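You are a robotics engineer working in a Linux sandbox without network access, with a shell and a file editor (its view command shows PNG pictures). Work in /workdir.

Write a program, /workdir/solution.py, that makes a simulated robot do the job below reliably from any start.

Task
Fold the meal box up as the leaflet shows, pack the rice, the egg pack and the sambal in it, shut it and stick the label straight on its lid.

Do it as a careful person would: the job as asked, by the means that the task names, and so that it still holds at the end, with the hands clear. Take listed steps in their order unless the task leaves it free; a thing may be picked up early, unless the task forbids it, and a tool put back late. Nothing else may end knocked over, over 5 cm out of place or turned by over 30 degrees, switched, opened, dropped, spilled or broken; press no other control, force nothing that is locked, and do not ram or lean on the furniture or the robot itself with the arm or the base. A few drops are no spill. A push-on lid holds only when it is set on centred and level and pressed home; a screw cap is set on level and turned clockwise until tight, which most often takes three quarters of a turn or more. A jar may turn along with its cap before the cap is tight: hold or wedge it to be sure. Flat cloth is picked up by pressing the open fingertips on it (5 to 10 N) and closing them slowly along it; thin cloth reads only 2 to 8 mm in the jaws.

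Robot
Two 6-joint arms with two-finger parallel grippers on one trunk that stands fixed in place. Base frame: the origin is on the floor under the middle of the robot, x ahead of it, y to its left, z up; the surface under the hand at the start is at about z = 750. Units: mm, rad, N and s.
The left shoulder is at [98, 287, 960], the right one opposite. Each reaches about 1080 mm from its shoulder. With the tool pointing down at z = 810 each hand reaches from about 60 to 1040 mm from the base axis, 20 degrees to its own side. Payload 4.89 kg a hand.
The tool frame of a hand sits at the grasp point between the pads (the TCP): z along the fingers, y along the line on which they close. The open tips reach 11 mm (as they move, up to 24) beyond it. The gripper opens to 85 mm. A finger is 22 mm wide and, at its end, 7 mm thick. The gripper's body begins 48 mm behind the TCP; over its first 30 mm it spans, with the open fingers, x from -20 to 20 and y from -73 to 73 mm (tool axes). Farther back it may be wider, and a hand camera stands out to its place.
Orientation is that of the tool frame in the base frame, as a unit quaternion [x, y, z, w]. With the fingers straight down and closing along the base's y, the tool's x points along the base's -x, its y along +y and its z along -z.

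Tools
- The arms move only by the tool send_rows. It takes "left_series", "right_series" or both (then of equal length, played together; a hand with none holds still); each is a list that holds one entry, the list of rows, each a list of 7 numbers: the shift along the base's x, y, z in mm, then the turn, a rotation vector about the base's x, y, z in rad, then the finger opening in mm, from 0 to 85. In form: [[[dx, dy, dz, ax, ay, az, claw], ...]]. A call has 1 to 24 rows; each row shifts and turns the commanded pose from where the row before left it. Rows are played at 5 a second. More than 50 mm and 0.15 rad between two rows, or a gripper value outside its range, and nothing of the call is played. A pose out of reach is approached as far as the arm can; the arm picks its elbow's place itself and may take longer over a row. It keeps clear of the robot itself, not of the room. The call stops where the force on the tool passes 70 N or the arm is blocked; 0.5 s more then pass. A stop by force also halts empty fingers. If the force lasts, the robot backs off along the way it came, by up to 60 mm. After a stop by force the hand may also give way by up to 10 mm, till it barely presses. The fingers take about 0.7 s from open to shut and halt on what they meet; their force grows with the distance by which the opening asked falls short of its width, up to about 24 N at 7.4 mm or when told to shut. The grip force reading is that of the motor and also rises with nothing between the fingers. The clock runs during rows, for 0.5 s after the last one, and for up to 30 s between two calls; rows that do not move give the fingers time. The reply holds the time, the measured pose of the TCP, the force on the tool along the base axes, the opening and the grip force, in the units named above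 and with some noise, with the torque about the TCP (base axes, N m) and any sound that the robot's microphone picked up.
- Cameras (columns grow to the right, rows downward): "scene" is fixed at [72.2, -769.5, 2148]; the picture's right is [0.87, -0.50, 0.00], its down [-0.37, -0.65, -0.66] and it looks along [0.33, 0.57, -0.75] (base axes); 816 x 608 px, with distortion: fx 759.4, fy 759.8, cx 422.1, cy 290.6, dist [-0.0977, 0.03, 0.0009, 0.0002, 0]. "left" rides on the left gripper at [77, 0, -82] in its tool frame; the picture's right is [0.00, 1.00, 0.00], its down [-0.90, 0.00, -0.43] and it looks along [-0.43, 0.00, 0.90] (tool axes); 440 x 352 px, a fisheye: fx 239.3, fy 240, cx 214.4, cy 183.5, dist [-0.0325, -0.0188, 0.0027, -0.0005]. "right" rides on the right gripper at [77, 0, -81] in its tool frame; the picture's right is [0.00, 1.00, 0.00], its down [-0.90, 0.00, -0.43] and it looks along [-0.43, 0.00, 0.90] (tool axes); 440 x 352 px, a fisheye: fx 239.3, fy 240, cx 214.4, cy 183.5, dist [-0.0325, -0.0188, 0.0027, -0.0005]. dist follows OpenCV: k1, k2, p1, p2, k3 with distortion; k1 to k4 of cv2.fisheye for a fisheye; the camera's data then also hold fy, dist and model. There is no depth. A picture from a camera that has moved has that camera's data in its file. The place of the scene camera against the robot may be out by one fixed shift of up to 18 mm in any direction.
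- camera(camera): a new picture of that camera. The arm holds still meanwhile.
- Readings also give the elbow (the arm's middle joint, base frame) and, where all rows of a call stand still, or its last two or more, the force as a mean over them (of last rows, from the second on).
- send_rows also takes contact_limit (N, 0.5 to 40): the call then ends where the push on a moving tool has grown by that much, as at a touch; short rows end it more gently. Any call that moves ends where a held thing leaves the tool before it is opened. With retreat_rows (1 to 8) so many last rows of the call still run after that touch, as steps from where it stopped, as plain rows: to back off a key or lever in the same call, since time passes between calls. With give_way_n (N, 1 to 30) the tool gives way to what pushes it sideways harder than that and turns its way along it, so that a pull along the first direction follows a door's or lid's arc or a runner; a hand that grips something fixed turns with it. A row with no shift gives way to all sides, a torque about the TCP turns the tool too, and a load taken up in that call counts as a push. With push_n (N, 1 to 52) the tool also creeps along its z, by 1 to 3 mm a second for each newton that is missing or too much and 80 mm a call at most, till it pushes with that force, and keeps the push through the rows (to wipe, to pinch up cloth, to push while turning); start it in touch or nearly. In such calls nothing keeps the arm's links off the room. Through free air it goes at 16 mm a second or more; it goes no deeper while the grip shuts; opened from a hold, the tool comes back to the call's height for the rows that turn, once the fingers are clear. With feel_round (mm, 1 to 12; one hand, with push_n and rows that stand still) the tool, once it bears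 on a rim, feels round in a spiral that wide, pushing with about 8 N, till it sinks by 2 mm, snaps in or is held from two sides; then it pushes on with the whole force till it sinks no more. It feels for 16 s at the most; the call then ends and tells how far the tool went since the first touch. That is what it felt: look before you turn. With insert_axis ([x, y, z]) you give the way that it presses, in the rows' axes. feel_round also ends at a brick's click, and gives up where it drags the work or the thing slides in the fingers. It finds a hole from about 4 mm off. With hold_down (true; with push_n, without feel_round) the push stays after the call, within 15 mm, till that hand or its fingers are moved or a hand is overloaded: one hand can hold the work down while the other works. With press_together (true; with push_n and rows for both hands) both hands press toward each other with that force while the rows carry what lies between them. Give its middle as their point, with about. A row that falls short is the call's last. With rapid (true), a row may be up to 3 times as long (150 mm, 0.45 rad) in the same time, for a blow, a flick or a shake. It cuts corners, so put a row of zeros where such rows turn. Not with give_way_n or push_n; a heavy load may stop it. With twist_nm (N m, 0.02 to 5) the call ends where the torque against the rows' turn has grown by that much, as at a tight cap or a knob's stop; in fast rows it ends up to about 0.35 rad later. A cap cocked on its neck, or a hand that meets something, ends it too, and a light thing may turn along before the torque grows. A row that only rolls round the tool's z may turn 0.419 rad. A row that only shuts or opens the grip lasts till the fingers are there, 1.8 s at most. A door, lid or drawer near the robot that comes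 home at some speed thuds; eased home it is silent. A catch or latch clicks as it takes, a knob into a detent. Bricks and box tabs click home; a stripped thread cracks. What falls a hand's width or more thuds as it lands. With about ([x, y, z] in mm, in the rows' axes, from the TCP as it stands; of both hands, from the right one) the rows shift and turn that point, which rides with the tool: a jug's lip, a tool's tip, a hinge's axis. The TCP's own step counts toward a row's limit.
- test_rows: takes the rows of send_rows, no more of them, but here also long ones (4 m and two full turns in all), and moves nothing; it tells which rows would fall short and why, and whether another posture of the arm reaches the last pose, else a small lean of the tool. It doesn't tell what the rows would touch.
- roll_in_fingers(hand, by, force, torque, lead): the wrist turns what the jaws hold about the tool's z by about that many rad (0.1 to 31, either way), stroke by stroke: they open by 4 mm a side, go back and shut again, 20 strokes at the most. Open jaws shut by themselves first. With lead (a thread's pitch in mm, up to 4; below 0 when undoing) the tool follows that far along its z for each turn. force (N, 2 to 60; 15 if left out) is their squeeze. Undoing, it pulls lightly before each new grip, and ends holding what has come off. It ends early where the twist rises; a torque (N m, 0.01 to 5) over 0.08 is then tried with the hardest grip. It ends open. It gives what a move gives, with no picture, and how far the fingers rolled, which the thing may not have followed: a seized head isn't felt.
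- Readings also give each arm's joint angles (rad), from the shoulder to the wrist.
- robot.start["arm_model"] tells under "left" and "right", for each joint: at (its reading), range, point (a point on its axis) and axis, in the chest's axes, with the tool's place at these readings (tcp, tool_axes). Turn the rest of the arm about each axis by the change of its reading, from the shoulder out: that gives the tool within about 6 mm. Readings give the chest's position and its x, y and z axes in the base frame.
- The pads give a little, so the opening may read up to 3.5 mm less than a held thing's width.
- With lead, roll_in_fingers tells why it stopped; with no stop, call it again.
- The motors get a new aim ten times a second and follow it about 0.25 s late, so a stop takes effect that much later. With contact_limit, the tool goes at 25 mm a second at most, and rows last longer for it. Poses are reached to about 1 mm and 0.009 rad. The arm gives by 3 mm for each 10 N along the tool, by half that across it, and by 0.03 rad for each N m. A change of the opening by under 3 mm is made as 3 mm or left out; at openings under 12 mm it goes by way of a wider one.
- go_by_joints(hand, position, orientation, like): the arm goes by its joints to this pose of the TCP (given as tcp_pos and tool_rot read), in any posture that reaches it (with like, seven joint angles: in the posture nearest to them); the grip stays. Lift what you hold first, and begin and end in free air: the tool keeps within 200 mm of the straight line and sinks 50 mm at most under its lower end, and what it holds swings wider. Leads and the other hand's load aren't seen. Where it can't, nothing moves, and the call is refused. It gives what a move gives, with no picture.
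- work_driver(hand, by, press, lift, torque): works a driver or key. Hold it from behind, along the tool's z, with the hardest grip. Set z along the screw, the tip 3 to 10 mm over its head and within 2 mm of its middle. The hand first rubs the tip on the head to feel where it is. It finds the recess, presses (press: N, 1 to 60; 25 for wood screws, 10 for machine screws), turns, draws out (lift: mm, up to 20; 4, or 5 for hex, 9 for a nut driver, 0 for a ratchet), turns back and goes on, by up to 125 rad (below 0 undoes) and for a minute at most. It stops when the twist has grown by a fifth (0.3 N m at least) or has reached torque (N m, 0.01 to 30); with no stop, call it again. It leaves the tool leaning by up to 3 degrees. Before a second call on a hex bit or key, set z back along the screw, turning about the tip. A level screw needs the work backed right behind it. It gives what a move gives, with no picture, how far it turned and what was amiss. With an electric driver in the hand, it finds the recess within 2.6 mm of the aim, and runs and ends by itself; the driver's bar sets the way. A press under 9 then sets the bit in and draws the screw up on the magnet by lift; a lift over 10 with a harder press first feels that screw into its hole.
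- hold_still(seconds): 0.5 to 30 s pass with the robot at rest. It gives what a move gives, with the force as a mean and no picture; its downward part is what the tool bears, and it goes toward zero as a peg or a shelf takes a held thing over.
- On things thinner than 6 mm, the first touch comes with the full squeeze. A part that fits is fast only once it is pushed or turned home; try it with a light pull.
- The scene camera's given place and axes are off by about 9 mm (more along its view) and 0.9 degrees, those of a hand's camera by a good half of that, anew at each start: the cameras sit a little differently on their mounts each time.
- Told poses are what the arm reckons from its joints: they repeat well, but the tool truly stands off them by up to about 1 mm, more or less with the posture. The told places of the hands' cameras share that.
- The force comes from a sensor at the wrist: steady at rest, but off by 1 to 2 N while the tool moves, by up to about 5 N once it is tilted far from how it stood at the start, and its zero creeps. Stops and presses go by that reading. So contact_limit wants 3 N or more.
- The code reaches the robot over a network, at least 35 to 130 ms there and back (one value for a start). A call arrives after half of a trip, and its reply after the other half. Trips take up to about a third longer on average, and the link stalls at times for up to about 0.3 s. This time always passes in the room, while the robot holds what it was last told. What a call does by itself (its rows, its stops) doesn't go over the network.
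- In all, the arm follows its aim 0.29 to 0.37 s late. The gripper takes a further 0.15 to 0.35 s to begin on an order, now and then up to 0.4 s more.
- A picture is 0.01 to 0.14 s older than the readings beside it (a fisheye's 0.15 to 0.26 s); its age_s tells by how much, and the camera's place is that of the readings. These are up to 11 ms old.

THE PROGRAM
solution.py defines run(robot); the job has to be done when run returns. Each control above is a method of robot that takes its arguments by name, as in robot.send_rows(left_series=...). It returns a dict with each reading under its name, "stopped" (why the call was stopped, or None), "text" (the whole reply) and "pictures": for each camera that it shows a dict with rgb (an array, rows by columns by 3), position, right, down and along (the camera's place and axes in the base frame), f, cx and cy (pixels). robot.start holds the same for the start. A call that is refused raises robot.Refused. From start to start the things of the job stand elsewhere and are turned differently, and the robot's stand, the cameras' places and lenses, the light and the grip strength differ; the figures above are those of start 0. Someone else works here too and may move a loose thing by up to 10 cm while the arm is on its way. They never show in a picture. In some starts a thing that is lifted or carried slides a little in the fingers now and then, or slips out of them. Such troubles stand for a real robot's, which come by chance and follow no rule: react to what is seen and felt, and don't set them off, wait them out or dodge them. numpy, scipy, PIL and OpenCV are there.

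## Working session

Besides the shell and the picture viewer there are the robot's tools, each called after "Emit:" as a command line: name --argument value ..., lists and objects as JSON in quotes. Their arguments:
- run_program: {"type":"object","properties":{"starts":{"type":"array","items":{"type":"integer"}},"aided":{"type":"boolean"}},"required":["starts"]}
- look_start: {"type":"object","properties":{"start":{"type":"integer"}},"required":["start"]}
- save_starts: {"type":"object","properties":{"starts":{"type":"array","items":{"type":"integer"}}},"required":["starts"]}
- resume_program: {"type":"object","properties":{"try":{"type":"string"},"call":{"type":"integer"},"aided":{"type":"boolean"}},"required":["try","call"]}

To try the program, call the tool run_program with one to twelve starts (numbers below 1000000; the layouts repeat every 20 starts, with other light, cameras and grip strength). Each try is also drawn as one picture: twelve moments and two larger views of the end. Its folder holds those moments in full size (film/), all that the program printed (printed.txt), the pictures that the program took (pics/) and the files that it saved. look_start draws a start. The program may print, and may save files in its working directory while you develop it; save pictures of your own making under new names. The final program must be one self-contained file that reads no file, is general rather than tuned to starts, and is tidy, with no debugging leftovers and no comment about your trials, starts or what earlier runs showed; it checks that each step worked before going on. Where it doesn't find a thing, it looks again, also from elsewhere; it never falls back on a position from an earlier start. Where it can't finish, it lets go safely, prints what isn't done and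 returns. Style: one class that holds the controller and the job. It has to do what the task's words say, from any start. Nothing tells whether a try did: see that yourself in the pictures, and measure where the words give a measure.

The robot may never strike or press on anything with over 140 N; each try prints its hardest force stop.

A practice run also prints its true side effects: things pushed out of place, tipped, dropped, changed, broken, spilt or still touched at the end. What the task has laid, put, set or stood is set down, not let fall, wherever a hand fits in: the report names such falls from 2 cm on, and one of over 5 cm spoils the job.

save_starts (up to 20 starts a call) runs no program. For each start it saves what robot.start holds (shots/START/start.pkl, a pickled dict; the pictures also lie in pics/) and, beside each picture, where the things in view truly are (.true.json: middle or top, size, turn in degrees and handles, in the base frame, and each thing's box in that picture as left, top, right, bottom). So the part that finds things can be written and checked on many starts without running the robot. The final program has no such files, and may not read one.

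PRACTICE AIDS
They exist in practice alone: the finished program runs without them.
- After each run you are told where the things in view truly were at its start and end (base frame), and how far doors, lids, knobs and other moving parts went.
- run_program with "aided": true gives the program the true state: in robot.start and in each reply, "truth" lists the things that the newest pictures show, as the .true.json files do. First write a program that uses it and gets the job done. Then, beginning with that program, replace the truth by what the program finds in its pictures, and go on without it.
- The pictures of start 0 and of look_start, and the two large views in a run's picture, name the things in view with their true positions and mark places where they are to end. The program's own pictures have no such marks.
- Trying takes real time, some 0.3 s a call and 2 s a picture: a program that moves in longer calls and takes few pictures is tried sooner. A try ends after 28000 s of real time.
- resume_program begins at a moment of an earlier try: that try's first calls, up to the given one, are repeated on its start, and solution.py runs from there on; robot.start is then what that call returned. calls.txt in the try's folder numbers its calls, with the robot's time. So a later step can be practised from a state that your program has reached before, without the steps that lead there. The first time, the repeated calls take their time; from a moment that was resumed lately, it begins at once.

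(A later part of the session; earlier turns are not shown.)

Emit:
run_program --starts '[20,22,23,26,27,29,30,31,33,36,38,39]' --aided true

```text
start 20: the program ran to its end; ended at 707 s after 452 calls; force stops 1, the hardest at 70 N; side effects: none; picture: runs/056_start20/film.png
truly, at the start (base frame, mm): meal box middle [505.0, 119.0, 751.0], turned -92.0 degrees; rice middle [712.0, 333.0, 768.0], turned 15.0 degrees; meal box inside top [509.0, 119.0, 753.0], turned -92.0 degrees; egg pack middle [690.0, 415.0, 768.0], turned 15.0 degrees; sambal middle [670.0, 493.0, 767.0], turned 15.0 degrees; label middle [673.0, -202.0, 825.0], turned -94.0 degrees; meal box right back ear middle [596.0, -6.0, 751.0], turned to 0.0 degrees (shut 90.0, open 0.0); meal box right outer wall middle [500.0, -16.0, 751.0], turned to -0.0 degrees (shut 90.0, open 0.0); meal box right wall top middle [499.0, -56.0, 751.0], turned to 0.0 degrees (shut 90.0, open 0.0); meal box left inner wall middle [512.0, 333.0, 751.0], turned to 0.0 degrees (shut 90.0, open 0.0); meal box right inner wall middle [498.0, -95.0, 751.0], turned to 0.0 degrees (shut 90.0, open 0.0); meal board middle [689.0, 420.0, 765.0], turned 15.0 degrees; meal box left wall top middle [511.0, 294.0, 751.0], turned to 0.0 degrees (shut 90.0, open 0.0); meal box right lid wing middle [693.0, -2.0, 751.0], turned to 0.0 degrees (shut 90.0, open 0.0); meal box back wall middle [602.0, 116.0, 751.0], turned to -0.0 degrees (shut 90.0, open 0.0); meal box right front ear middle [405.0, 0.0, 751.0], turned to -0.0 degrees (shut 90.0, open 0.0)
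truly, at the end (base frame, mm): label middle [516.0, 1.0, 824.0], turned -101.0 degrees; meal box right wall top middle [494.0, -73.0, 824.0], turned to 91.6 degrees (shut 90.0, open 0.0); meal box left wall top middle [535.0, 113.0, 824.0], turned to 92.2 degrees (shut 90.0, open 0.0); meal box right outer wall middle [493.0, -76.0, 788.0], turned to 89.6 degrees (shut 90.0, open 0.0); meal box left outer wall middle [536.0, 116.0, 788.0], turned to 89.6 degrees (shut 90.0, open 0.0); meal box left lid wing middle [535.0, 105.0, 795.0], turned to 89.2 degrees (shut 90.0, open 0.0); meal box right lid wing middle [497.0, -66.0, 795.0], turned to 89.2 degrees (shut 90.0, open 0.0); meal box right inner wall middle [494.0, -69.0, 788.0], turned to 87.8 degrees (shut 90.0, open 0.0); meal box lid middle [515.0, 20.0, 822.0], turned to 91.5 degrees (shut 90.0, open 0.0); meal board middle [689.0, 420.0, 765.0], turned 15.0 degrees; meal box front wall middle [455.0, 33.0, 788.0], turned to 89.4 degrees (shut 90.0, open 0.0); label feeder middle [698.0, -205.0, 787.0], turned -95.0 degrees
truly, parts that move: meal box right back ear turns from 90 (shut) to 0 (open) degrees: 0 at the start, -43.5 to 150.7 on the way, 89.5 at the end; meal box right outer wall turns from 90 (shut) to 0 (open) degrees: -0 at the start, -0.3 to 90.4 on the way, 89.6 at the end; meal box right wall top turns from 90 (shut) to 0 (open) degrees: 0 at the start, -0.6 to 93 on the way, 91.6 at the end; meal box left inner wall turns from 90 (shut) to 0 (open) degrees: 0 at the start, 0 to 136.1 on the way, 87.3 at the end; meal box right inner wall turns from 90 (shut) to 0 (open) degrees: 0 at the start, 0 to 135.9 on the way, 87.8 at the end; meal box left wall top turns from 90 (shut) to 0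 (open) degrees: 0 at the start, -0.7 to 94.4 on the way, 92.2 at the end; meal box right lid wing turns from 90 (shut) to 0 (open) degrees: 0 at the start, 0 to 150.7 on the way, 89.2 at the end; meal box back wall turns from 90 (shut) to 0 (open) degrees: -0 at the start, -0 to 152.7 on the way, 90.8 at the end
Trouble (lift the front wall): the front stands at -2 degrees
The label lies 6 mm and 1.8 degrees from its place.
The box is packed, shut and labelled.
last: end real 1177

start 22: the program ran to its end; ended at 728 s after 466 calls; force stops 0; side effects: none; picture: runs/056_start22/film.png
truly, at the start (base frame, mm): meal box middle [476.0, -20.0, 751.0], turned -101.0 degrees; rice middle [637.0, 351.0, 768.0], turned -102.0 degrees; meal box inside top [480.0, -20.0, 753.0], turned -101.0 degrees; egg pack middle [720.0, 334.0, 768.0], turned -102.0 degrees; sambal middle [799.0, 318.0, 767.0], turned -102.0 degrees; label middle [625.0, -317.0, 825.0], turned -110.0 degrees; meal box right back ear middle [546.0, -158.0, 751.0], turned to 0.0 degrees (shut 90.0, open 0.0); meal box right lid wing middle [642.0, -169.0, 751.0], turned to 0.0 degrees (shut 90.0, open 0.0); label feeder middle [660.0, -329.0, 787.0], turned -110.0 degrees; meal box right outer wall middle [450.0, -152.0, 751.0], turned to -0.0 degrees (shut 90.0, open 0.0); meal box back wall middle [571.0, -39.0, 751.0], turned to -0.0 degrees (shut 90.0, open 0.0); meal box right wall top middle [442.0, -191.0, 751.0], turned to 0.0 degrees (shut 90.0, open 0.0); meal box lid middle [665.0, -57.0, 751.0], turned to -0.0 degrees (shut 90.0, open 0.0); meal box right inner wall middle [434.0, -230.0, 751.0], turned to 0.0 degrees (shut 90.0, open 0.0); meal box left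 inner wall middle [517.0, 190.0, 751.0], turned to 0.0 degrees (shut 90.0, open 0.0); meal box left wall top middle [510.0, 152.0, 751.0], turned to 0.0 degrees (shut 90.0, open 0.0)
truly, at the end (base frame, mm): label middle [533.0, -3.0, 824.0], turned -94.0 degrees; meal box right wall top middle [521.0, -78.0, 824.0], turned to 93.3 degrees (shut 90.0, open 0.0); meal box left wall top middle [524.0, 113.0, 825.0], turned to 83.6 degrees (shut 90.0, open 0.0); meal box right outer wall middle [521.0, -81.0, 788.0], turned to 89.6 degrees (shut 90.0, open 0.0); meal box left outer wall middle [524.0, 116.0, 788.0], turned to 89.7 degrees (shut 90.0, open 0.0); meal box right inner wall middle [521.0, -74.0, 788.0], turned to 86.1 degrees (shut 90.0, open 0.0); meal box left inner wall middle [524.0, 109.0, 789.0], turned to 95.8 degrees (shut 90.0, open 0.0); label feeder middle [660.0, -329.0, 787.0], turned -110.0 degrees; meal box lid middle [523.0, 17.0, 822.0], turned to 91.5 degrees (shut 90.0, open 0.0); meal box front wall middle [461.0, 18.0, 788.0], turned to 89.4 degrees (shut 90.0, open 0.0); meal board middle [725.0, 333.0, 765.0], turned -102.0 degrees
truly, parts that move: meal box right back ear turns from 90 (shut) to 0 (open) degrees: 0 at the start, -41.8 to 149.8 on the way, 89.6 at the end; meal box right lid wing turns from 90 (shut) to 0 (open) degrees: 0 at the start, 0 to 149.2 on the way, 89.2 at the end; meal box right outer wall turns from 90 (shut) to 0 (open) degrees: -0 at the start, -0 to 90.4 on the way, 89.6 at the end; meal box back wall turns from 90 (shut) to 0 (open) degrees: -0 at the start, -0 to 152.2 on the way, 90.8 at the end; meal box right wall top turns from 90 (shut) to 0 (open) degrees: 0 at the start, -0.1 to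 94.4 on the way, 93.3 at the end; meal box lid turns from 90 (shut) to 0 (open) degrees: -0 at the start, -2.9 to 91.5 on the way, 91.5 at the end; meal box right inner wall turns from 90 (shut) to 0 (open) degrees: 0 at the start, 0 to 134.7 on the way, 86.1 at the end; meal box left inner wall turns from 90 (shut) to 0 (open) degrees: 0 at the start, 0 to 135.9 on the way, 95.8 at the end
Trouble (fold the tuck flap): the tuck stands at 18 degrees
The label lies 12 mm and 2.1 degrees from its place.
The box is packed, shut and labelled.
last: end real 1264

start 23: the program ran to its end; ended at 588 s after 401 calls; force stops 0; side effects: none; picture: runs/056_start23/film.png
truly, at the start (base frame, mm): meal box middle [642.0, 77.0, 751.0], turned -119.0 degrees; rice middle [561.0, 445.0, 768.0], turned -101.0 degrees; meal box inside top [646.0, 75.0, 753.0], turned -119.0 degrees; egg pack middle [645.0, 429.0, 768.0], turned -101.0 degrees; sambal middle [723.0, 414.0, 767.0], turned -101.0 degrees; label middle [739.0, -235.0, 825.0], turned -75.0 degrees; meal board middle [650.0, 428.0, 765.0], turned -101.0 degrees; meal box right outer wall middle [577.0, -41.0, 751.0], turned to -0.0 degrees (shut 90.0, open 0.0); meal box right wall top middle [558.0, -76.0, 751.0], turned to 0.0 degrees (shut 90.0, open 0.0); meal box right front ear middle [500.0, 16.0, 751.0], turned to -0.0 degrees (shut 90.0, open 0.0); meal box right inner wall middle [539.0, -111.0, 751.0], turned to 0.0 degrees (shut 90.0, open 0.0); meal box left front ear middle [618.0, 230.0, 751.0], turned to -0.0 degrees (shut 90.0, open 0.0); meal box right back ear middle [667.0, -76.0, 751.0], turned to 0.0 degrees (shut 90.0, open 0.0); meal box front wall middle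 [558.0, 124.0, 751.0], turned to 0.0 degrees (shut 90.0, open 0.0); meal box back wall middle [727.0, 30.0, 751.0], turned to -0.0 degrees (shut 90.0, open 0.0); meal box left inner wall middle [746.0, 264.0, 751.0], turned to 0.0 degrees (shut 90.0, open 0.0)
truly, at the end (base frame, mm): meal box middle [618.0, 50.0, 751.0], turned -102.0 degrees; rice middle [648.0, 98.0, 763.0], turned 168.0 degrees; meal box inside top [622.0, 50.0, 753.0], turned -102.0 degrees; egg pack middle [630.0, -3.0, 763.0], turned 168.0 degrees; sambal middle [652.0, 44.0, 762.0], turned 123.0 degrees; label middle [739.0, -235.0, 825.0], turned -75.0 degrees; meal box right lid wing middle [621.0, -68.0, 873.0], turned to -0.7 degrees (shut 90.0, open 0.0); meal box left lid wing middle [671.0, 156.0, 873.0], turned to -1.1 degrees (shut 90.0, open 0.0); meal box left wall top middle [638.0, 143.0, 825.0], turned to 85.7 degrees (shut 90.0, open 0.0); meal box right wall top middle [597.0, -43.0, 825.0], turned to 85.6 degrees (shut 90.0, open 0.0); meal box tuck flap middle [596.0, 55.0, 949.0], turned to -1.1 degrees (shut 90.0, open 0.0); meal box right outer wall middle [596.0, -46.0, 788.0], turned to 89.6 degrees (shut 90.0, open 0.0); meal box left outer wall middle [639.0, 147.0, 788.0], turned to 89.6 degrees (shut 90.0, open 0.0); meal box right inner wall middle [598.0, -39.0, 789.0], turned to 93.8 degrees (shut 90.0, open 0.0); meal box left inner wall middle [637.0, 140.0, 789.0], turned to 93.7 degrees (shut 90.0, open 0.0); meal box lid middle [645.0, 44.0, 873.0], turned to 35.2 degrees (shut 90.0, open 0.0)
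truly, parts that move: meal box right outer wall turns from 90 (shut) to 0 (open) degrees: -0 at the start, -0 to 90.4 on the way, 89.6 at the end; meal box right wall top turns from 90 (shut) to 0 (open) degrees: 0 at the start, -0.9 to 93.9 on the way, 85.6 at the end; meal box right front ear turns from 90 (shut) to 0 (open) degrees: -0 at the start, -10.3 to 152.4 on the way, 89.5 at the end; meal box right inner wall turns from 90 (shut) to 0 (open) degrees: 0 at the start, 0 to 137.2 on the way, 93.8 at the end; meal box left front ear turns from 90 (shut) to 0 (open) degrees: -0 at the start, -28 to 150.8 on the way, 89.5 at the end; meal box right back ear turns from 90 (shut) to 0 (open) degrees: 0 at the start, -41.2 to 151.2 on the way, 89.5 at the end; meal box front wall turns from 90 (shut) to 0 (open) degrees: 0 at the start, 0 to 148.7 on the way, 89.3 at the end; meal box back wall turns from 90 (shut) to 0 (open) degrees: -0 at the start, -0 to 152.1 on the way, 89.1 at the end
Trouble (pack the sambal): the sambal does not show in the box
Trouble (pack the sambal): the sambal has been moved
Trouble (pack the sambal): the sambal is not to be seen
Trouble (pack the sambal): the sambal is not to be seen
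Not done: pack the sambal; fold the left wing; fold the right wing; fold the tuck flap; shut the lid; stick the label on.
last: end real 960

start 26: the program ran to its end; ended at 713 s after 461 calls; force stops 0; side effects: none; picture: runs/056_start26/film.png
truly, at the start (base frame, mm): meal box middle [422.0, 36.0, 751.0], turned -87.0 degrees; rice middle [573.0, 299.0, 768.0], turned -12.0 degrees; meal box inside top [426.0, 36.0, 753.0], turned -87.0 degrees; egg pack middle [590.0, 382.0, 768.0], turned -12.0 degrees; sambal middle [607.0, 460.0, 767.0], turned -12.0 degrees; label middle [501.0, -329.0, 825.0], turned -92.0 degrees; meal box right back ear middle [525.0, -80.0, 751.0], turned to 0.0 degrees (shut 90.0, open 0.0); meal box right lid wing middle [621.0, -67.0, 751.0], turned to 0.0 degrees (shut 90.0, open 0.0); meal box right outer wall middle [430.0, -99.0, 751.0], turned to -0.0 degrees (shut 90.0, open 0.0); meal box right wall top middle [432.0, -139.0, 751.0], turned to 0.0 degrees (shut 90.0, open 0.0); meal box back wall middle [519.0, 42.0, 751.0], turned to -0.0 degrees (shut 90.0, open 0.0); meal box lid middle [614.0, 47.0, 751.0], turned to -0.0 degrees (shut 90.0, open 0.0); meal box right inner wall middle [435.0, -178.0, 751.0], turned to 0.0 degrees (shut 90.0, open 0.0); meal board middle [591.0, 387.0, 765.0], turned -12.0 degrees; label feeder middle [538.0, -331.0, 787.0], turned -92.0 degrees; meal box tuck flap middle [706.0, 53.0, 751.0], turned to -0.0 degrees (shut 90.0, open 0.0)
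truly, at the end (base frame, mm): label middle [585.0, 12.0, 824.0], turned -72.0 degrees; meal box left wall top middle [548.0, 123.0, 825.0], turned to 85.2 degrees (shut 90.0, open 0.0); meal box right wall top middle [601.0, -60.0, 824.0], turned to 93.2 degrees (shut 90.0, open 0.0); meal box left outer wall middle [547.0, 126.0, 788.0], turned to 89.6 degrees (shut 90.0, open 0.0); meal box right outer wall middle [601.0, -63.0, 788.0], turned to 89.6 degrees (shut 90.0, open 0.0); meal box right lid wing middle [600.0, -52.0, 795.0], turned to 89.2 degrees (shut 90.0, open 0.0); meal box left inner wall middle [549.0, 119.0, 789.0], turned to 94.3 degrees (shut 90.0, open 0.0); meal box right inner wall middle [599.0, -56.0, 788.0], turned to 86.2 degrees (shut 90.0, open 0.0); label feeder middle [514.0, -332.0, 787.0], turned -94.0 degrees; meal board middle [591.0, 387.0, 765.0], turned -12.0 degrees; meal box lid middle [575.0, 32.0, 822.0], turned to 91.5 degrees (shut 90.0, open 0.0); meal box front wall middle [516.0, 14.0, 788.0], turned to 89.4 degrees (shut 90.0, open 0.0); meal box tuck flap middle [519.0, 15.0, 787.0], turned to 88.1 degrees (shut 90.0, open 0.0); meal box back wall middle [632.0, 48.0, 788.0], turned to 90.8 degrees (shut 90.0, open 0.0); meal box leaflet middle [905.0, 5.0, 883.0], turned -90.0 degrees
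truly, parts that move: meal box right back ear turns from 90 (shut) to 0 (open) degrees: 0 at the start, -38.8 to 151.3 on the way, 89.6 at the end; meal box right lid wing turns from 90 (shut) to 0 (open) degrees: 0 at the start, 0 to 149.8 on the way, 89.2 at the end; meal box right outer wall turns from 90 (shut) to 0 (open) degrees: -0 at the start, -0 to 90.4 on the way, 89.6 at the end; meal box right wall top turns from 90 (shut) to 0 (open) degrees: 0 at the start, -0.9 to 94.7 on the way, 93.2 at the end; meal box back wall turns from 90 (shut) to 0 (open) degrees: -0 at the start, -0 to 151.4 on the way, 90.8 at the end; meal box lid turns from 90 (shut) to 0 (open) degrees: -0 at the start, -2.9 to 91.5 on the way, 91.5 at the end; meal box right inner wall turns from 90 (shut) to 0 (open) degrees: 0 at the start, 0 to 137.6 on the way, 86.2 at the end; meal box tuck flap turns from 90 (shut) to 0 (open) degrees: -0 at the start, -1 to 118.2 on the way, 88.1 at the end
The label lies 3 mm and 1.9 degrees from its place.
The box is packed, shut and labelled.
last: end real 1194

start 27: the program ran to its end; ended at 739 s after 484 calls; force stops 1, the hardest at 70 N; side effects: none; picture: runs/056_start27/film.png
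truly, at the start (base frame, mm): meal box middle [376.0, -76.0, 751.0], turned -86.0 degrees; rice middle [647.0, 336.0, 768.0], turned 163.0 degrees; meal box inside top [380.0, -76.0, 753.0], turned -86.0 degrees; egg pack middle [622.0, 255.0, 768.0], turned 163.0 degrees; sambal middle [598.0, 179.0, 767.0], turned 163.0 degrees; label middle [530.0, -462.0, 825.0], turned -79.0 degrees; meal box right back ear middle [480.0, -191.0, 751.0], turned to 0.0 degrees (shut 90.0, open 0.0); meal box right lid wing middle [576.0, -177.0, 751.0], turned to 0.0 degrees (shut 90.0, open 0.0); meal board middle [620.0, 250.0, 765.0], turned 163.0 degrees; label feeder middle [567.0, -455.0, 787.0], turned -79.0 degrees; meal box right inner wall middle [390.0, -290.0, 751.0], turned to 0.0 degrees (shut 90.0, open 0.0); meal box right wall top middle [388.0, -250.0, 751.0], turned to 0.0 degrees (shut 90.0, open 0.0); meal box right outer wall middle [385.0, -211.0, 751.0], turned to -0.0 degrees (shut 90.0, open 0.0); meal box back wall middle [473.0, -70.0, 751.0], turned to -0.0 degrees (shut 90.0, open 0.0); meal box lid middle [568.0, -63.0, 751.0], turned to -0.0 degrees (shut 90.0, open 0.0); meal box tuck flap middle [660.0, -57.0, 751.0], turned to -0.0 degrees (shut 90.0, open 0.0)
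truly, at the end (base frame, mm): label middle [510.0, -77.0, 824.0], turned -103.0 degrees; meal box right wall top middle [491.0, -145.0, 825.0], turned to 90.0 degrees (shut 90.0, open 0.0); meal box left wall top middle [530.0, 41.0, 825.0], turned to 78.9 degrees (shut 90.0, open 0.0); meal box right outer wall middle [491.0, -149.0, 788.0], turned to 89.6 degrees (shut 90.0, open 0.0); meal box left outer wall middle [530.0, 44.0, 788.0], turned to 89.7 degrees (shut 90.0, open 0.0); meal box right lid wing middle [495.0, -138.0, 795.0], turned to 89.2 degrees (shut 90.0, open 0.0); meal box left lid wing middle [530.0, 33.0, 795.0], turned to 89.2 degrees (shut 90.0, open 0.0); meal box right inner wall middle [492.0, -142.0, 789.0], turned to 89.4 degrees (shut 90.0, open 0.0); meal box left inner wall middle [529.0, 37.0, 790.0], turned to 100.4 degrees (shut 90.0, open 0.0); meal board middle [620.0, 250.0, 765.0], turned 163.0 degrees; label feeder middle [568.0, -456.0, 787.0], turned -79.0 degrees; meal box lid middle [511.0, -52.0, 822.0], turned to 91.5 degrees (shut 90.0, open 0.0); meal box front wall middle [451.0, -40.0, 788.0], turned to 89.4 degrees (shut 90.0, open 0.0); meal box tuck flap middle [454.0, -41.0, 787.0], turned to 88.1 degrees (shut 90.0, open 0.0); meal box back wall middle [569.0, -64.0, 788.0], turned to 90.8 degrees (shut 90.0, open 0.0)
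truly, parts that move: meal box right back ear turns from 90 (shut) to 0 (open) degrees: 0 at the start, -44.6 to 147 on the way, 89.5 at the end; meal box right lid wing turns from 90 (shut) to 0 (open) degrees: 0 at the start, 0 to 151.6 on the way, 89.2 at the end; meal box right inner wall turns from 90 (shut) to 0 (open) degrees: 0 at the start, 0 to 137.2 on the way, 89.4 at the end; meal box right wall top turns from 90 (shut) to 0 (open) degrees: 0 at the start, -0.1 to 91.4 on the way, 90 at the end; meal box right outer wall turns from 90 (shut) to 0 (open) degrees: -0 at the start, -0 to 90.4 on the way, 89.6 at the end; meal box back wall turns from 90 (shut) to 0 (open) degrees: -0 at the start, -0 to 152.9 on the way, 90.8 at the end; meal box lid turns from 90 (shut) to 0 (open) degrees: -0 at the start, -3 to 91.5 on the way, 91.5 at the end; meal box tuck flap turns from 90 (shut) to 0 (open) degrees: -0 at the start, -0.9 to 117.8 on the way, 88.1 at the end
Trouble (lift the front wall): the front stands at 0 degrees
The label lies 6 mm and 1.6 degrees from its place.
The box is packed, shut and labelled.
last: end real 1220

start 29: the program ran to its end; ended at 689 s after 443 calls; force stops 0; side effects: none; picture: runs/056_start29/film.png
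truly, at the start (base frame, mm): meal box middle [561.0, -30.0, 751.0], turned -74.0 degrees; rice middle [478.0, 290.0, 768.0], turned -58.0 degrees; meal box inside top [565.0, -29.0, 753.0], turned -74.0 degrees; egg pack middle [550.0, 335.0, 768.0], turned -58.0 degrees; sambal middle [618.0, 377.0, 767.0], turned -58.0 degrees; label middle [641.0, -390.0, 825.0], turned -103.0 degrees; meal board middle [555.0, 337.0, 765.0], turned -58.0 degrees; meal box right outer wall middle [598.0, -160.0, 751.0], turned to -0.0 degrees (shut 90.0, open 0.0); meal box right back ear middle [686.0, -122.0, 751.0], turned to 0.0 degrees (shut 90.0, open 0.0); meal box right wall top middle [608.0, -198.0, 751.0], turned to 0.0 degrees (shut 90.0, open 0.0); meal box right inner wall middle [619.0, -236.0, 751.0], turned to 0.0 degrees (shut 90.0, open 0.0); meal box back wall middle [655.0, -4.0, 751.0], turned to -0.0 degrees (shut 90.0, open 0.0); meal box right front ear middle [502.0, -173.0, 751.0], turned to -0.0 degrees (shut 90.0, open 0.0); meal box right lid wing middle [777.0, -88.0, 751.0], turned to 0.0 degrees (shut 90.0, open 0.0); meal box left inner wall middle [503.0, 176.0, 751.0], turned to 0.0 degrees (shut 90.0, open 0.0); meal box front wall middle [468.0, -56.0, 751.0], turned to 0.0 degrees (shut 90.0, open 0.0)
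truly, at the end (base frame, mm): label middle [630.0, 16.0, 824.0], turned -90.0 degrees; meal box left wall top middle [623.0, 132.0, 824.0], turned to 91.1 degrees (shut 90.0, open 0.0); meal box right wall top middle [625.0, -59.0, 824.0], turned to 91.5 degrees (shut 90.0, open 0.0); meal box left outer wall middle [623.0, 135.0, 788.0], turned to 89.6 degrees (shut 90.0, open 0.0); meal board middle [555.0, 337.0, 765.0], turned -58.0 degrees; meal box right outer wall middle [625.0, -62.0, 788.0], turned to 89.6 degrees (shut 90.0, open 0.0); meal box right lid wing middle [627.0, -51.0, 795.0], turned to 89.2 degrees (shut 90.0, open 0.0); meal box left inner wall middle [623.0, 128.0, 788.0], turned to 88.3 degrees (shut 90.0, open 0.0); meal box right inner wall middle [625.0, -55.0, 788.0], turned to 88.0 degrees (shut 90.0, open 0.0); label feeder middle [677.0, -399.0, 787.0], turned -103.0 degrees; meal box lid middle [625.0, 36.0, 822.0], turned to 91.5 degrees (shut 90.0, open 0.0); meal box front wall middle [563.0, 36.0, 788.0], turned to 89.4 degrees (shut 90.0, open 0.0); meal box back wall middle [684.0, 37.0, 788.0], turned to 90.8 degrees (shut 90.0, open 0.0)
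truly, parts that move: meal box right outer wall turns from 90 (shut) to 0 (open) degrees: -0 at the start, -0.2 to 90.4 on the way, 89.6 at the end; meal box right back ear turns from 90 (shut) to 0 (open) degrees: 0 at the start, -40.8 to 150.5 on the way, 89.6 at the end; meal box right wall top turns from 90 (shut) to 0 (open) degrees: 0 at the start, -0.3 to 93 on the way, 91.5 at the end; meal box right inner wall turns from 90 (shut) to 0 (open) degrees: 0 at the start, 0 to 136.9 on the way, 88 at the end; meal box back wall turns from 90 (shut) to 0 (open) degrees: -0 at the start, -0 to 151.9 on the way, 90.8 at the end; meal box right front ear turns from 90 (shut) to 0 (open) degrees: -0 at the start, -9.9 to 153.1 on the way, 89.5 at the end; meal box right lid wing turns from 90 (shut) to 0 (open) degrees: 0 at the start, 0 to 150.6 on the way, 89.2 at the end; meal box left inner wall turns from 90 (shut) to 0 (open) degrees: 0 at the start, 0 to 136.8 on the way, 88.3 at the end
The label lies 5 mm and 0.4 degrees from its place.
The box is packed, shut and labelled.
last: end real 1141

start 30: the program ran to its end; ended at 720 s after 450 calls; force stops 0; side effects: none; picture: runs/056_start30/film.png
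truly, at the start (base frame, mm): meal box middle [488.0, 66.0, 751.0], turned -109.0 degrees; rice middle [543.0, 419.0, 768.0], turned -100.0 degrees; meal box inside top [492.0, 65.0, 753.0], turned -109.0 degrees; egg pack middle [626.0, 405.0, 768.0], turned -100.0 degrees; sambal middle [705.0, 391.0, 767.0], turned -100.0 degrees; label middle [631.0, -290.0, 825.0], turned -96.0 degrees; meal box back wall middle [580.0, 34.0, 751.0], turned to -0.0 degrees (shut 90.0, open 0.0); meal box left inner wall middle [560.0, 268.0, 751.0], turned to 0.0 degrees (shut 90.0, open 0.0); meal box lid middle [670.0, 2.0, 751.0], turned to -0.0 degrees (shut 90.0, open 0.0); meal box right lid wing middle [632.0, -106.0, 751.0], turned to 0.0 degrees (shut 90.0, open 0.0); meal box right back ear middle [538.0, -81.0, 751.0], turned to 0.0 degrees (shut 90.0, open 0.0); meal board middle [631.0, 404.0, 765.0], turned -100.0 degrees; meal box left wall top middle [547.0, 231.0, 751.0], turned to 0.0 degrees (shut 90.0, open 0.0); meal box left outer wall middle [533.0, 194.0, 751.0], turned to -0.0 degrees (shut 90.0, open 0.0); meal box left front ear middle [439.0, 213.0, 751.0], turned to -0.0 degrees (shut 90.0, open 0.0); meal box tuck flap middle [756.0, -28.0, 751.0], turned to -0.0 degrees (shut 90.0, open 0.0)
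truly, at the end (base frame, mm): label middle [551.0, 30.0, 824.0], turned -91.0 degrees; meal box right wall top middle [546.0, -45.0, 824.0], turned to 92.7 degrees (shut 90.0, open 0.0); meal box left wall top middle [551.0, 145.0, 824.0], turned to 92.4 degrees (shut 90.0, open 0.0); meal box right outer wall middle [546.0, -48.0, 788.0], turned to 89.6 degrees (shut 90.0, open 0.0); meal box left outer wall middle [551.0, 149.0, 788.0], turned to 89.6 degrees (shut 90.0, open 0.0); meal box right lid wing middle [548.0, -37.0, 795.0], turned to 89.2 degrees (shut 90.0, open 0.0); meal box left lid wing middle [552.0, 137.0, 795.0], turned to 89.2 degrees (shut 90.0, open 0.0); meal box right inner wall middle [546.0, -41.0, 788.0], turned to 86.8 degrees (shut 90.0, open 0.0); meal box left inner wall middle [551.0, 141.0, 788.0], turned to 87.0 degrees (shut 90.0, open 0.0); label feeder middle [668.0, -295.0, 787.0], turned -96.0 degrees; meal board middle [631.0, 404.0, 765.0], turned -100.0 degrees; meal box lid middle [549.0, 50.0, 822.0], turned to 91.5 degrees (shut 90.0, open 0.0); meal box front wall middle [488.0, 52.0, 788.0], turned to 89.4 degrees (shut 90.0, open 0.0); meal box tuck flap middle [491.0, 51.0, 787.0], turned to 88.1 degrees (shut 90.0, open 0.0); meal box back wall middle [608.0, 49.0, 788.0], turned to 90.8 degrees (shut 90.0, open 0.0)
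truly, parts that move: meal box back wall turns from 90 (shut) to 0 (open) degrees: -0 at the start, -0 to 152 on the way, 90.8 at the end; meal box left inner wall turns from 90 (shut) to 0 (open) degrees: 0 at the start, 0 to 136.8 on the way, 87 at the end; meal box lid turns from 90 (shut) to 0 (open) degrees: -0 at the start, -3.1 to 91.5 on the way, 91.5 at the end; meal box right lid wing turns from 90 (shut) to 0 (open) degrees: 0 at the start, 0 to 150 on the way, 89.2 at the end; meal box right back ear turns from 90 (shut) to 0 (open) degrees: 0 at the start, -40.9 to 146.9 on the way, 89.6 at the end; meal box left wall top turns from 90 (shut) to 0 (open) degrees: 0 at the start, -0.8 to 94.3 on the way, 92.4 at the end; meal box left outer wall turns from 90 (shut) to 0 (open) degrees: -0 at the start, -0.3 to 90.4 on the way, 89.6 at the end; meal box left front ear turns from 90 (shut) to 0 (open) degrees: -0 at the start, -28.1 to 152.7 on the way, 89.5 at the end
The label lies 1 mm and 0.1 degrees from its place.
The box is packed, shut and labelled.
last: end real 1163

start 31: the program ran to its end; ended at 738 s after 475 calls; force stops 0; side effects: none; picture: runs/056_start31/film.png
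truly, at the start (base frame, mm): meal box middle [505.0, -77.0, 751.0], turned -127.0 degrees; rice middle [556.0, 254.0, 768.0], turned 48.0 degrees; meal box inside top [508.0, -80.0, 753.0], turned -127.0 degrees; egg pack middle [492.0, 311.0, 768.0], turned 48.0 degrees; sambal middle [432.0, 364.0, 767.0], turned 48.0 degrees; label middle [624.0, -431.0, 825.0], turned -84.0 degrees; meal box back wall middle [583.0, -135.0, 751.0], turned to -0.0 degrees (shut 90.0, open 0.0); meal board middle [489.0, 314.0, 765.0], turned 48.0 degrees; meal box right back ear middle [509.0, -232.0, 751.0], turned to 0.0 degrees (shut 90.0, open 0.0); meal box right outer wall middle [424.0, -186.0, 751.0], turned to -0.0 degrees (shut 90.0, open 0.0); meal box lid middle [659.0, -192.0, 751.0], turned to -0.0 degrees (shut 90.0, open 0.0); meal box right lid wing middle [591.0, -284.0, 751.0], turned to 0.0 degrees (shut 90.0, open 0.0); meal box right wall top middle [400.0, -218.0, 751.0], turned to 0.0 degrees (shut 90.0, open 0.0); meal box left inner wall middle [633.0, 94.0, 751.0], turned to 0.0 degrees (shut 90.0, open 0.0); meal box left back ear middle [655.0, -36.0, 751.0], turned to 0.0 degrees (shut 90.0, open 0.0); meal box front wall middle [427.0, -20.0, 751.0], turned to 0.0 degrees (shut 90.0, open 0.0)
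truly, at the end (base frame, mm): label middle [527.0, -129.0, 824.0], turned -86.0 degrees; meal box right wall top middle [522.0, -201.0, 824.0], turned to 93.8 degrees (shut 90.0, open 0.0); meal box left wall top middle [518.0, -11.0, 825.0], turned to 86.2 degrees (shut 90.0, open 0.0); label feeder middle [614.0, -435.0, 787.0], turned -85.0 degrees; meal box right outer wall middle [522.0, -205.0, 788.0], turned to 89.6 degrees (shut 90.0, open 0.0); meal box left outer wall middle [518.0, -8.0, 788.0], turned to 89.6 degrees (shut 90.0, open 0.0); meal box right lid wing middle [524.0, -194.0, 795.0], turned to 89.2 degrees (shut 90.0, open 0.0); meal box left inner wall middle [518.0, -15.0, 789.0], turned to 93.2 degrees (shut 90.0, open 0.0); meal box lid middle [521.0, -106.0, 822.0], turned to 91.5 degrees (shut 90.0, open 0.0); meal board middle [489.0, 314.0, 765.0], turned 48.0 degrees; meal box front wall middle [459.0, -108.0, 788.0], turned to 89.4 degrees (shut 90.0, open 0.0)
truly, parts that move: meal box back wall turns from 90 (shut) to 0 (open) degrees: -0 at the start, -0 to 153.6 on the way, 90.8 at the end; meal box right back ear turns from 90 (shut) to 0 (open) degrees: 0 at the start, -47.2 to 149.4 on the way, 89.6 at the end; meal box right outer wall turns from 90 (shut) to 0 (open) degrees: -0 at the start, -0.1 to 90.4 on the way, 89.6 at the end; meal box lid turns from 90 (shut) to 0 (open) degrees: -0 at the start, -1 to 91.5 on the way, 91.5 at the end; meal box right lid wing turns from 90 (shut) to 0 (open) degrees: 0 at the start, 0 to 147.9 on the way, 89.2 at the end; meal box right wall top turns from 90 (shut) to 0 (open) degrees: 0 at the start, -0.1 to 94.9 on the way, 93.8 at the end; meal box left inner wall turns from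 90 (shut) to 0 (open) degrees: 0 at the start, 0 to 136.1 on the way, 93.2 at the end; meal box left back ear turns from 90 (shut) to 0 (open) degrees: 0 at the start, -47.2 to 149 on the way, 89.6 at the end
The label lies 6 mm and 2.0 degrees from its place.
The box is packed, shut and labelled.
last: end real 1279

start 33: the program ran to its end; ended at 698 s after 465 calls; force stops 0; side effects: none; picture: runs/056_start33/film.png
truly, at the start (base frame, mm): meal box middle [404.0, 126.0, 751.0], turned -97.0 degrees; rice middle [576.0, 403.0, 768.0], turned -91.0 degrees; meal box inside top [408.0, 126.0, 753.0], turned -97.0 degrees; egg pack middle [661.0, 401.0, 768.0], turned -91.0 degrees; sambal middle [741.0, 399.0, 767.0], turned -91.0 degrees; label middle [600.0, -230.0, 825.0], turned -116.0 degrees; meal box right lid wing middle [582.0, -10.0, 751.0], turned to 0.0 degrees (shut 90.0, open 0.0); meal box right back ear middle [485.0, -6.0, 751.0], turned to 0.0 degrees (shut 90.0, open 0.0); meal box lid middle [595.0, 104.0, 751.0], turned to -0.0 degrees (shut 90.0, open 0.0); meal box back wall middle [500.0, 115.0, 751.0], turned to -0.0 degrees (shut 90.0, open 0.0); meal box tuck flap middle [686.0, 94.0, 751.0], turned to -0.0 degrees (shut 90.0, open 0.0); meal box left inner wall middle [428.0, 339.0, 751.0], turned to 0.0 degrees (shut 90.0, open 0.0); meal box right outer wall middle [388.0, -8.0, 751.0], turned to -0.0 degrees (shut 90.0, open 0.0); meal box left wall top middle [424.0, 300.0, 751.0], turned to 0.0 degrees (shut 90.0, open 0.0); meal box right wall top middle [384.0, -48.0, 751.0], turned to 0.0 degrees (shut 90.0, open 0.0); meal box left outer wall middle [419.0, 260.0, 751.0], turned to -0.0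 degrees (shut 90.0, open 0.0)
truly, at the end (base frame, mm): label middle [526.0, 7.0, 824.0], turned -95.0 degrees; meal box left wall top middle [534.0, 120.0, 825.0], turned to 80.7 degrees (shut 90.0, open 0.0); meal box right wall top middle [515.0, -69.0, 824.0], turned to 91.4 degrees (shut 90.0, open 0.0); meal box left outer wall middle [534.0, 124.0, 788.0], turned to 89.7 degrees (shut 90.0, open 0.0); meal box right outer wall middle [514.0, -72.0, 788.0], turned to 89.6 degrees (shut 90.0, open 0.0); meal box left inner wall middle [534.0, 117.0, 790.0], turned to 98.6 degrees (shut 90.0, open 0.0); meal box right lid wing middle [517.0, -61.0, 795.0], turned to 89.2 degrees (shut 90.0, open 0.0); label feeder middle [634.0, -246.0, 787.0], turned -116.0 degrees; meal box right inner wall middle [515.0, -65.0, 788.0], turned to 88.0 degrees (shut 90.0, open 0.0); meal box lid middle [525.0, 26.0, 822.0], turned to 91.5 degrees (shut 90.0, open 0.0); meal board middle [666.0, 401.0, 765.0], turned -91.0 degrees; meal box front wall middle [464.0, 32.0, 788.0], turned to 89.4 degrees (shut 90.0, open 0.0); meal box tuck flap middle [467.0, 31.0, 787.0], turned to 88.1 degrees (shut 90.0, open 0.0); meal box back wall middle [584.0, 20.0, 788.0], turned to 90.8 degrees (shut 90.0, open 0.0)
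truly, parts that move: meal box right lid wing turns from 90 (shut) to 0 (open) degrees: 0 at the start, 0 to 150.5 on the way, 89.2 at the end; meal box right back ear turns from 90 (shut) to 0 (open) degrees: 0 at the start, -42.2 to 149.5 on the way, 89.5 at the end; meal box lid turns from 90 (shut) to 0 (open) degrees: -0 at the start, -2.7 to 91.5 on the way, 91.5 at the end; meal box back wall turns from 90 (shut) to 0 (open) degrees: -0 at the start, -0 to 152.3 on the way, 90.8 at the end; meal box tuck flap turns from 90 (shut) to 0 (open) degrees: -0 at the start, -1.8 to 116.5 on the way, 88.1 at the end; meal box left inner wall turns from 90 (shut) to 0 (open) degrees: 0 at the start, 0 to 137 on the way, 98.6 at the end; meal box right outer wall turns from 90 (shut) to 0 (open) degrees: -0 at the start, -0 to 90.4 on the way, 89.6 at the end; meal box left wall top turns from 90 (shut) to 0 (open) degrees: 0 at the start, -0.8 to 82.6 on the way, 80.7 at the end
The label lies 4 mm and 0.5 degrees from its place.
The box is packed, shut and labelled.
last: end real 1150

start 36: the program ran to its end; ended at 725 s after 467 calls; force stops 0; side effects: none; picture: runs/056_start36/film.png
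truly, at the start (base frame, mm): meal box middle [612.0, -19.0, 751.0], turned -121.0 degrees; rice middle [686.0, 296.0, 768.0], turned 105.0 degrees; meal box inside top [615.0, -21.0, 753.0], turned -121.0 degrees; egg pack middle [604.0, 273.0, 768.0], turned 105.0 degrees; sambal middle [527.0, 252.0, 767.0], turned 105.0 degrees; label middle [622.0, -443.0, 825.0], turned -91.0 degrees; meal box right lid wing middle [718.0, -216.0, 751.0], turned to 0.0 degrees (shut 90.0, open 0.0); meal box right back ear middle [631.0, -173.0, 751.0], turned to 0.0 degrees (shut 90.0, open 0.0); label feeder middle [659.0, -444.0, 787.0], turned -91.0 degrees; meal box right wall top middle [522.0, -169.0, 751.0], turned to 0.0 degrees (shut 90.0, open 0.0); meal box right outer wall middle [542.0, -135.0, 751.0], turned to -0.0 degrees (shut 90.0, open 0.0); meal box right inner wall middle [502.0, -203.0, 751.0], turned to 0.0 degrees (shut 90.0, open 0.0); meal box lid middle [777.0, -118.0, 751.0], turned to -0.0 degrees (shut 90.0, open 0.0); meal box back wall middle [695.0, -69.0, 751.0], turned to -0.0 degrees (shut 90.0, open 0.0); meal board middle [600.0, 272.0, 765.0], turned 105.0 degrees; meal box tuck flap middle [856.0, -165.0, 751.0], turned to -0.0 degrees (shut 90.0, open 0.0)
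truly, at the end (base frame, mm): label middle [643.0, -42.0, 824.0], turned -90.0 degrees; meal box left wall top middle [638.0, 74.0, 824.0], turned to 90.8 degrees (shut 90.0, open 0.0); meal box right wall top middle [638.0, -117.0, 824.0], turned to 91.1 degrees (shut 90.0, open 0.0); meal board middle [600.0, 272.0, 765.0], turned 105.0 degrees; meal box left outer wall middle [638.0, 77.0, 788.0], turned to 89.6 degrees (shut 90.0, open 0.0); meal box right outer wall middle [638.0, -120.0, 788.0], turned to 89.6 degrees (shut 90.0, open 0.0); meal box left lid wing middle [640.0, 66.0, 795.0], turned to 89.2 degrees (shut 90.0, open 0.0); meal box right lid wing middle [640.0, -109.0, 795.0], turned to 89.2 degrees (shut 90.0, open 0.0); meal box left inner wall middle [638.0, 70.0, 788.0], turned to 88.6 degrees (shut 90.0, open 0.0); meal box right inner wall middle [638.0, -113.0, 788.0], turned to 88.3 degrees (shut 90.0, open 0.0); label feeder middle [659.0, -444.0, 787.0], turned -91.0 degrees; meal box lid middle [639.0, -21.0, 822.0], turned to 91.5 degrees (shut 90.0, open 0.0); meal box front wall middle [577.0, -22.0, 788.0], turned to 89.4 degrees (shut 90.0, open 0.0); meal box tuck flap middle [580.0, -21.0, 787.0], turned to 88.1 degrees (shut 90.0, open 0.0); meal box back wall middle [698.0, -21.0, 788.0], turned to 90.8 degrees (shut 90.0, open 0.0)
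truly, parts that move: meal box right lid wing turns from 90 (shut) to 0 (open) degrees: 0 at the start, 0 to 150.9 on the way, 89.2 at the end; meal box right back ear turns from 90 (shut) to 0 (open) degrees: 0 at the start, -42.7 to 146.5 on the way, 89.5 at the end; meal box right wall top turns from 90 (shut) to 0 (open) degrees: 0 at the start, -0.8 to 92.5 on the way, 91.1 at the end; meal box right outer wall turns from 90 (shut) to 0 (open) degrees: -0 at the start, -0 to 90.4 on the way, 89.6 at the end; meal box right inner wall turns from 90 (shut) to 0 (open) degrees: 0 at the start, 0 to 137.1 on the way, 88.3 at the end; meal box lid turns from 90 (shut) to 0 (open) degrees: -0 at the start, -2.3 to 91.5 on the way, 91.5 at the end; meal box back wall turns from 90 (shut) to 0 (open) degrees: -0 at the start, -0 to 152.4 on the way, 90.8 at the end; meal box tuck flap turns from 90 (shut) to 0 (open) degrees: -0 at the start, -1.6 to 117.4 on the way, 88.1 at the end
Trouble (pack the egg pack): the egg pack is not held well
The label lies 5 mm and 0.4 degrees from its place.
The box is packed, shut and labelled.
last: end real 1246

start 38: the program ran to its end; ended at 850 s after 524 calls; force stops 0; side effects: none; picture: runs/056_start38/film.png
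truly, at the start (base frame, mm): meal box middle [601.0, -41.0, 751.0], turned -89.0 degrees; rice middle [749.0, 355.0, 768.0], turned 111.0 degrees; meal box inside top [605.0, -41.0, 753.0], turned -89.0 degrees; egg pack middle [670.0, 325.0, 768.0], turned 111.0 degrees; sambal middle [595.0, 296.0, 767.0], turned 111.0 degrees; label middle [636.0, -407.0, 825.0], turned -90.0 degrees; meal box right back ear middle [699.0, -161.0, 751.0], turned to 0.0 degrees (shut 90.0, open 0.0); meal box right outer wall middle [604.0, -176.0, 751.0], turned to -0.0 degrees (shut 90.0, open 0.0); meal box right wall top middle [605.0, -216.0, 751.0], turned to 0.0 degrees (shut 90.0, open 0.0); meal box back wall middle [698.0, -39.0, 751.0], turned to -0.0 degrees (shut 90.0, open 0.0); meal box right inner wall middle [606.0, -256.0, 751.0], turned to 0.0 degrees (shut 90.0, open 0.0); meal box right lid wing middle [796.0, -152.0, 751.0], turned to 0.0 degrees (shut 90.0, open 0.0); meal board middle [665.0, 323.0, 765.0], turned 111.0 degrees; meal box right front ear middle [508.0, -166.0, 751.0], turned to -0.0 degrees (shut 90.0, open 0.0); meal box left inner wall middle [596.0, 173.0, 751.0], turned to 0.0 degrees (shut 90.0, open 0.0); meal box lid middle [793.0, -37.0, 751.0], turned to -0.0 degrees (shut 90.0, open 0.0)
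truly, at the end (base frame, mm): label middle [606.0, -2.0, 824.0], turned -89.0 degrees; meal box right wall top middle [601.0, -76.0, 825.0], turned to 87.4 degrees (shut 90.0, open 0.0); meal box left wall top middle [601.0, 114.0, 824.0], turned to 92.0 degrees (shut 90.0, open 0.0); meal box right outer wall middle [601.0, -79.0, 788.0], turned to 89.6 degrees (shut 90.0, open 0.0); meal box left outer wall middle [601.0, 118.0, 788.0], turned to 89.6 degrees (shut 90.0, open 0.0); meal box right lid wing middle [603.0, -68.0, 795.0], turned to 89.2 degrees (shut 90.0, open 0.0); meal box left lid wing middle [603.0, 107.0, 795.0], turned to 89.2 degrees (shut 90.0, open 0.0); meal board middle [665.0, 323.0, 765.0], turned 111.0 degrees; meal box right inner wall middle [601.0, -72.0, 789.0], turned to 92.1 degrees (shut 90.0, open 0.0); meal box left inner wall middle [601.0, 111.0, 788.0], turned to 87.4 degrees (shut 90.0, open 0.0); label feeder middle [673.0, -408.0, 787.0], turned -89.0 degrees; meal box lid middle [602.0, 19.0, 822.0], turned to 91.5 degrees (shut 90.0, open 0.0); meal box front wall middle [540.0, 19.0, 788.0], turned to 89.4 degrees (shut 90.0, open 0.0); meal box tuck flap middle [544.0, 19.0, 787.0], turned to 88.1 degrees (shut 90.0, open 0.0)
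truly, parts that move: meal box right back ear turns from 90 (shut) to 0 (open) degrees: 0 at the start, -44.7 to 149.1 on the way, 89.5 at the end; meal box right outer wall turns from 90 (shut) to 0 (open) degrees: -0 at the start, -0 to 90.4 on the way, 89.6 at the end; meal box right wall top turns from 90 (shut) to 0 (open) degrees: 0 at the start, -0.1 to 88.6 on the way, 87.4 at the end; meal box back wall turns from 90 (shut) to 0 (open) degrees: -0 at the start, -0 to 152.8 on the way, 90.8 at the end; meal box right inner wall turns from 90 (shut) to 0 (open) degrees: 0 at the start, 0 to 137.3 on the way, 92.1 at the end; meal box right lid wing turns from 90 (shut) to 0 (open) degrees: 0 at the start, -0.3 to 149.4 on the way, 89.2 at the end; meal box right front ear turns from 90 (shut) to 0 (open) degrees: -0 at the start, -9.9 to 151.2 on the way, 89.5 at the end; meal box left inner wall turns from 90 (shut) to 0 (open) degrees: 0 at the start, 0 to 135.3 on the way, 87.4 at the end
Trouble (lift the front wall): the front stands at 0 degrees
Trouble (lift the front wall): the front stands at 0 degrees
Trouble (lift the front wall): the front stands at -2 degrees
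Trouble (pack the egg pack): the egg pack has been moved
The label lies 4 mm and 0.5 degrees from its place.
The box is packed, shut and labelled.
last: end real 1391

start 39: the program ran to its end; ended at 700 s after 450 calls; force stops 0; side effects: none; picture: runs/056_start39/film.png
truly, at the start (base frame, mm): meal box middle [464.0, -44.0, 751.0], turned -54.0 degrees; rice middle [730.0, 308.0, 768.0], turned 96.0 degrees; meal box inside top [467.0, -41.0, 753.0], turned -54.0 degrees; egg pack middle [645.0, 298.0, 768.0], turned 96.0 degrees; sambal middle [566.0, 289.0, 767.0], turned 96.0 degrees; label middle [548.0, -435.0, 825.0], turned -88.0 degrees; meal box right outer wall middle [543.0, -154.0, 751.0], turned to -0.0 degrees (shut 90.0, open 0.0); meal box right wall top middle [566.0, -186.0, 751.0], turned to 0.0 degrees (shut 90.0, open 0.0); meal box right inner wall middle [589.0, -218.0, 751.0], turned to 0.0 degrees (shut 90.0, open 0.0); meal box right front ear middle [457.0, -199.0, 751.0], turned to -0.0 degrees (shut 90.0, open 0.0); meal box right back ear middle [613.0, -88.0, 751.0], turned to 0.0 degrees (shut 90.0, open 0.0); meal board middle [640.0, 298.0, 765.0], turned 96.0 degrees; meal box front wall middle [385.0, -100.0, 751.0], turned to 0.0 degrees (shut 90.0, open 0.0); meal box back wall middle [543.0, 13.0, 751.0], turned to -0.0 degrees (shut 90.0, open 0.0); label feeder middle [585.0, -434.0, 787.0], turned -88.0 degrees; meal box right lid wing middle [687.0, -25.0, 751.0], turned to 0.0 degrees (shut 90.0, open 0.0)
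truly, at the end (base frame, mm): label middle [546.0, -24.0, 824.0], turned -87.0 degrees; meal box right wall top middle [548.0, -99.0, 824.0], turned to 92.9 degrees (shut 90.0, open 0.0); meal box left wall top middle [545.0, 92.0, 824.0], turned to 90.9 degrees (shut 90.0, open 0.0); meal box right outer wall middle [548.0, -102.0, 788.0], turned to 89.6 degrees (shut 90.0, open 0.0); meal box left outer wall middle [545.0, 95.0, 788.0], turned to 89.6 degrees (shut 90.0, open 0.0); meal box right lid wing middle [550.0, -91.0, 795.0], turned to 89.2 degrees (shut 90.0, open 0.0); meal box right inner wall middle [548.0, -95.0, 788.0], turned to 86.5 degrees (shut 90.0, open 0.0); meal box left inner wall middle [545.0, 88.0, 788.0], turned to 88.5 degrees (shut 90.0, open 0.0); meal board middle [640.0, 298.0, 765.0], turned 96.0 degrees; label feeder middle [581.0, -435.0, 787.0], turned -88.0 degrees; meal box lid middle [547.0, -4.0, 822.0], turned to 91.5 degrees (shut 90.0, open 0.0); meal box front wall middle [486.0, -4.0, 788.0], turned to 89.4 degrees (shut 90.0, open 0.0)
truly, parts that move: meal box right outer wall turns from 90 (shut) to 0 (open) degrees: -0 at the start, -0.3 to 90.4 on the way, 89.6 at the end; meal box right wall top turns from 90 (shut) to 0 (open) degrees: 0 at the start, -0.8 to 94.3 on the way, 92.9 at the end; meal box right inner wall turns from 90 (shut) to 0 (open) degrees: 0 at the start, 0 to 136.9 on the way, 86.5 at the end; meal box right front ear turns from 90 (shut) to 0 (open) degrees: -0 at the start, -10.3 to 152.3 on the way, 89.5 at the end; meal box right back ear turns from 90 (shut) to 0 (open) degrees: 0 at the start, -44.4 to 152.7 on the way, 89.6 at the end; meal box front wall turns from 90 (shut)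 to 0 (open) degrees: 0 at the start, 0 to 148.6 on the way, 89.4 at the end; meal box back wall turns from 90 (shut) to 0 (open) degrees: -0 at the start, -0 to 152.9 on the way, 90.8 at the end; meal box right lid wing turns from 90 (shut) to 0 (open) degrees: 0 at the start, 0 to 149.1 on the way, 89.2 at the end
The label lies 1 mm and 1.1 degrees from its place.
The box is packed, shut and labelled.
last: end real 1189
```

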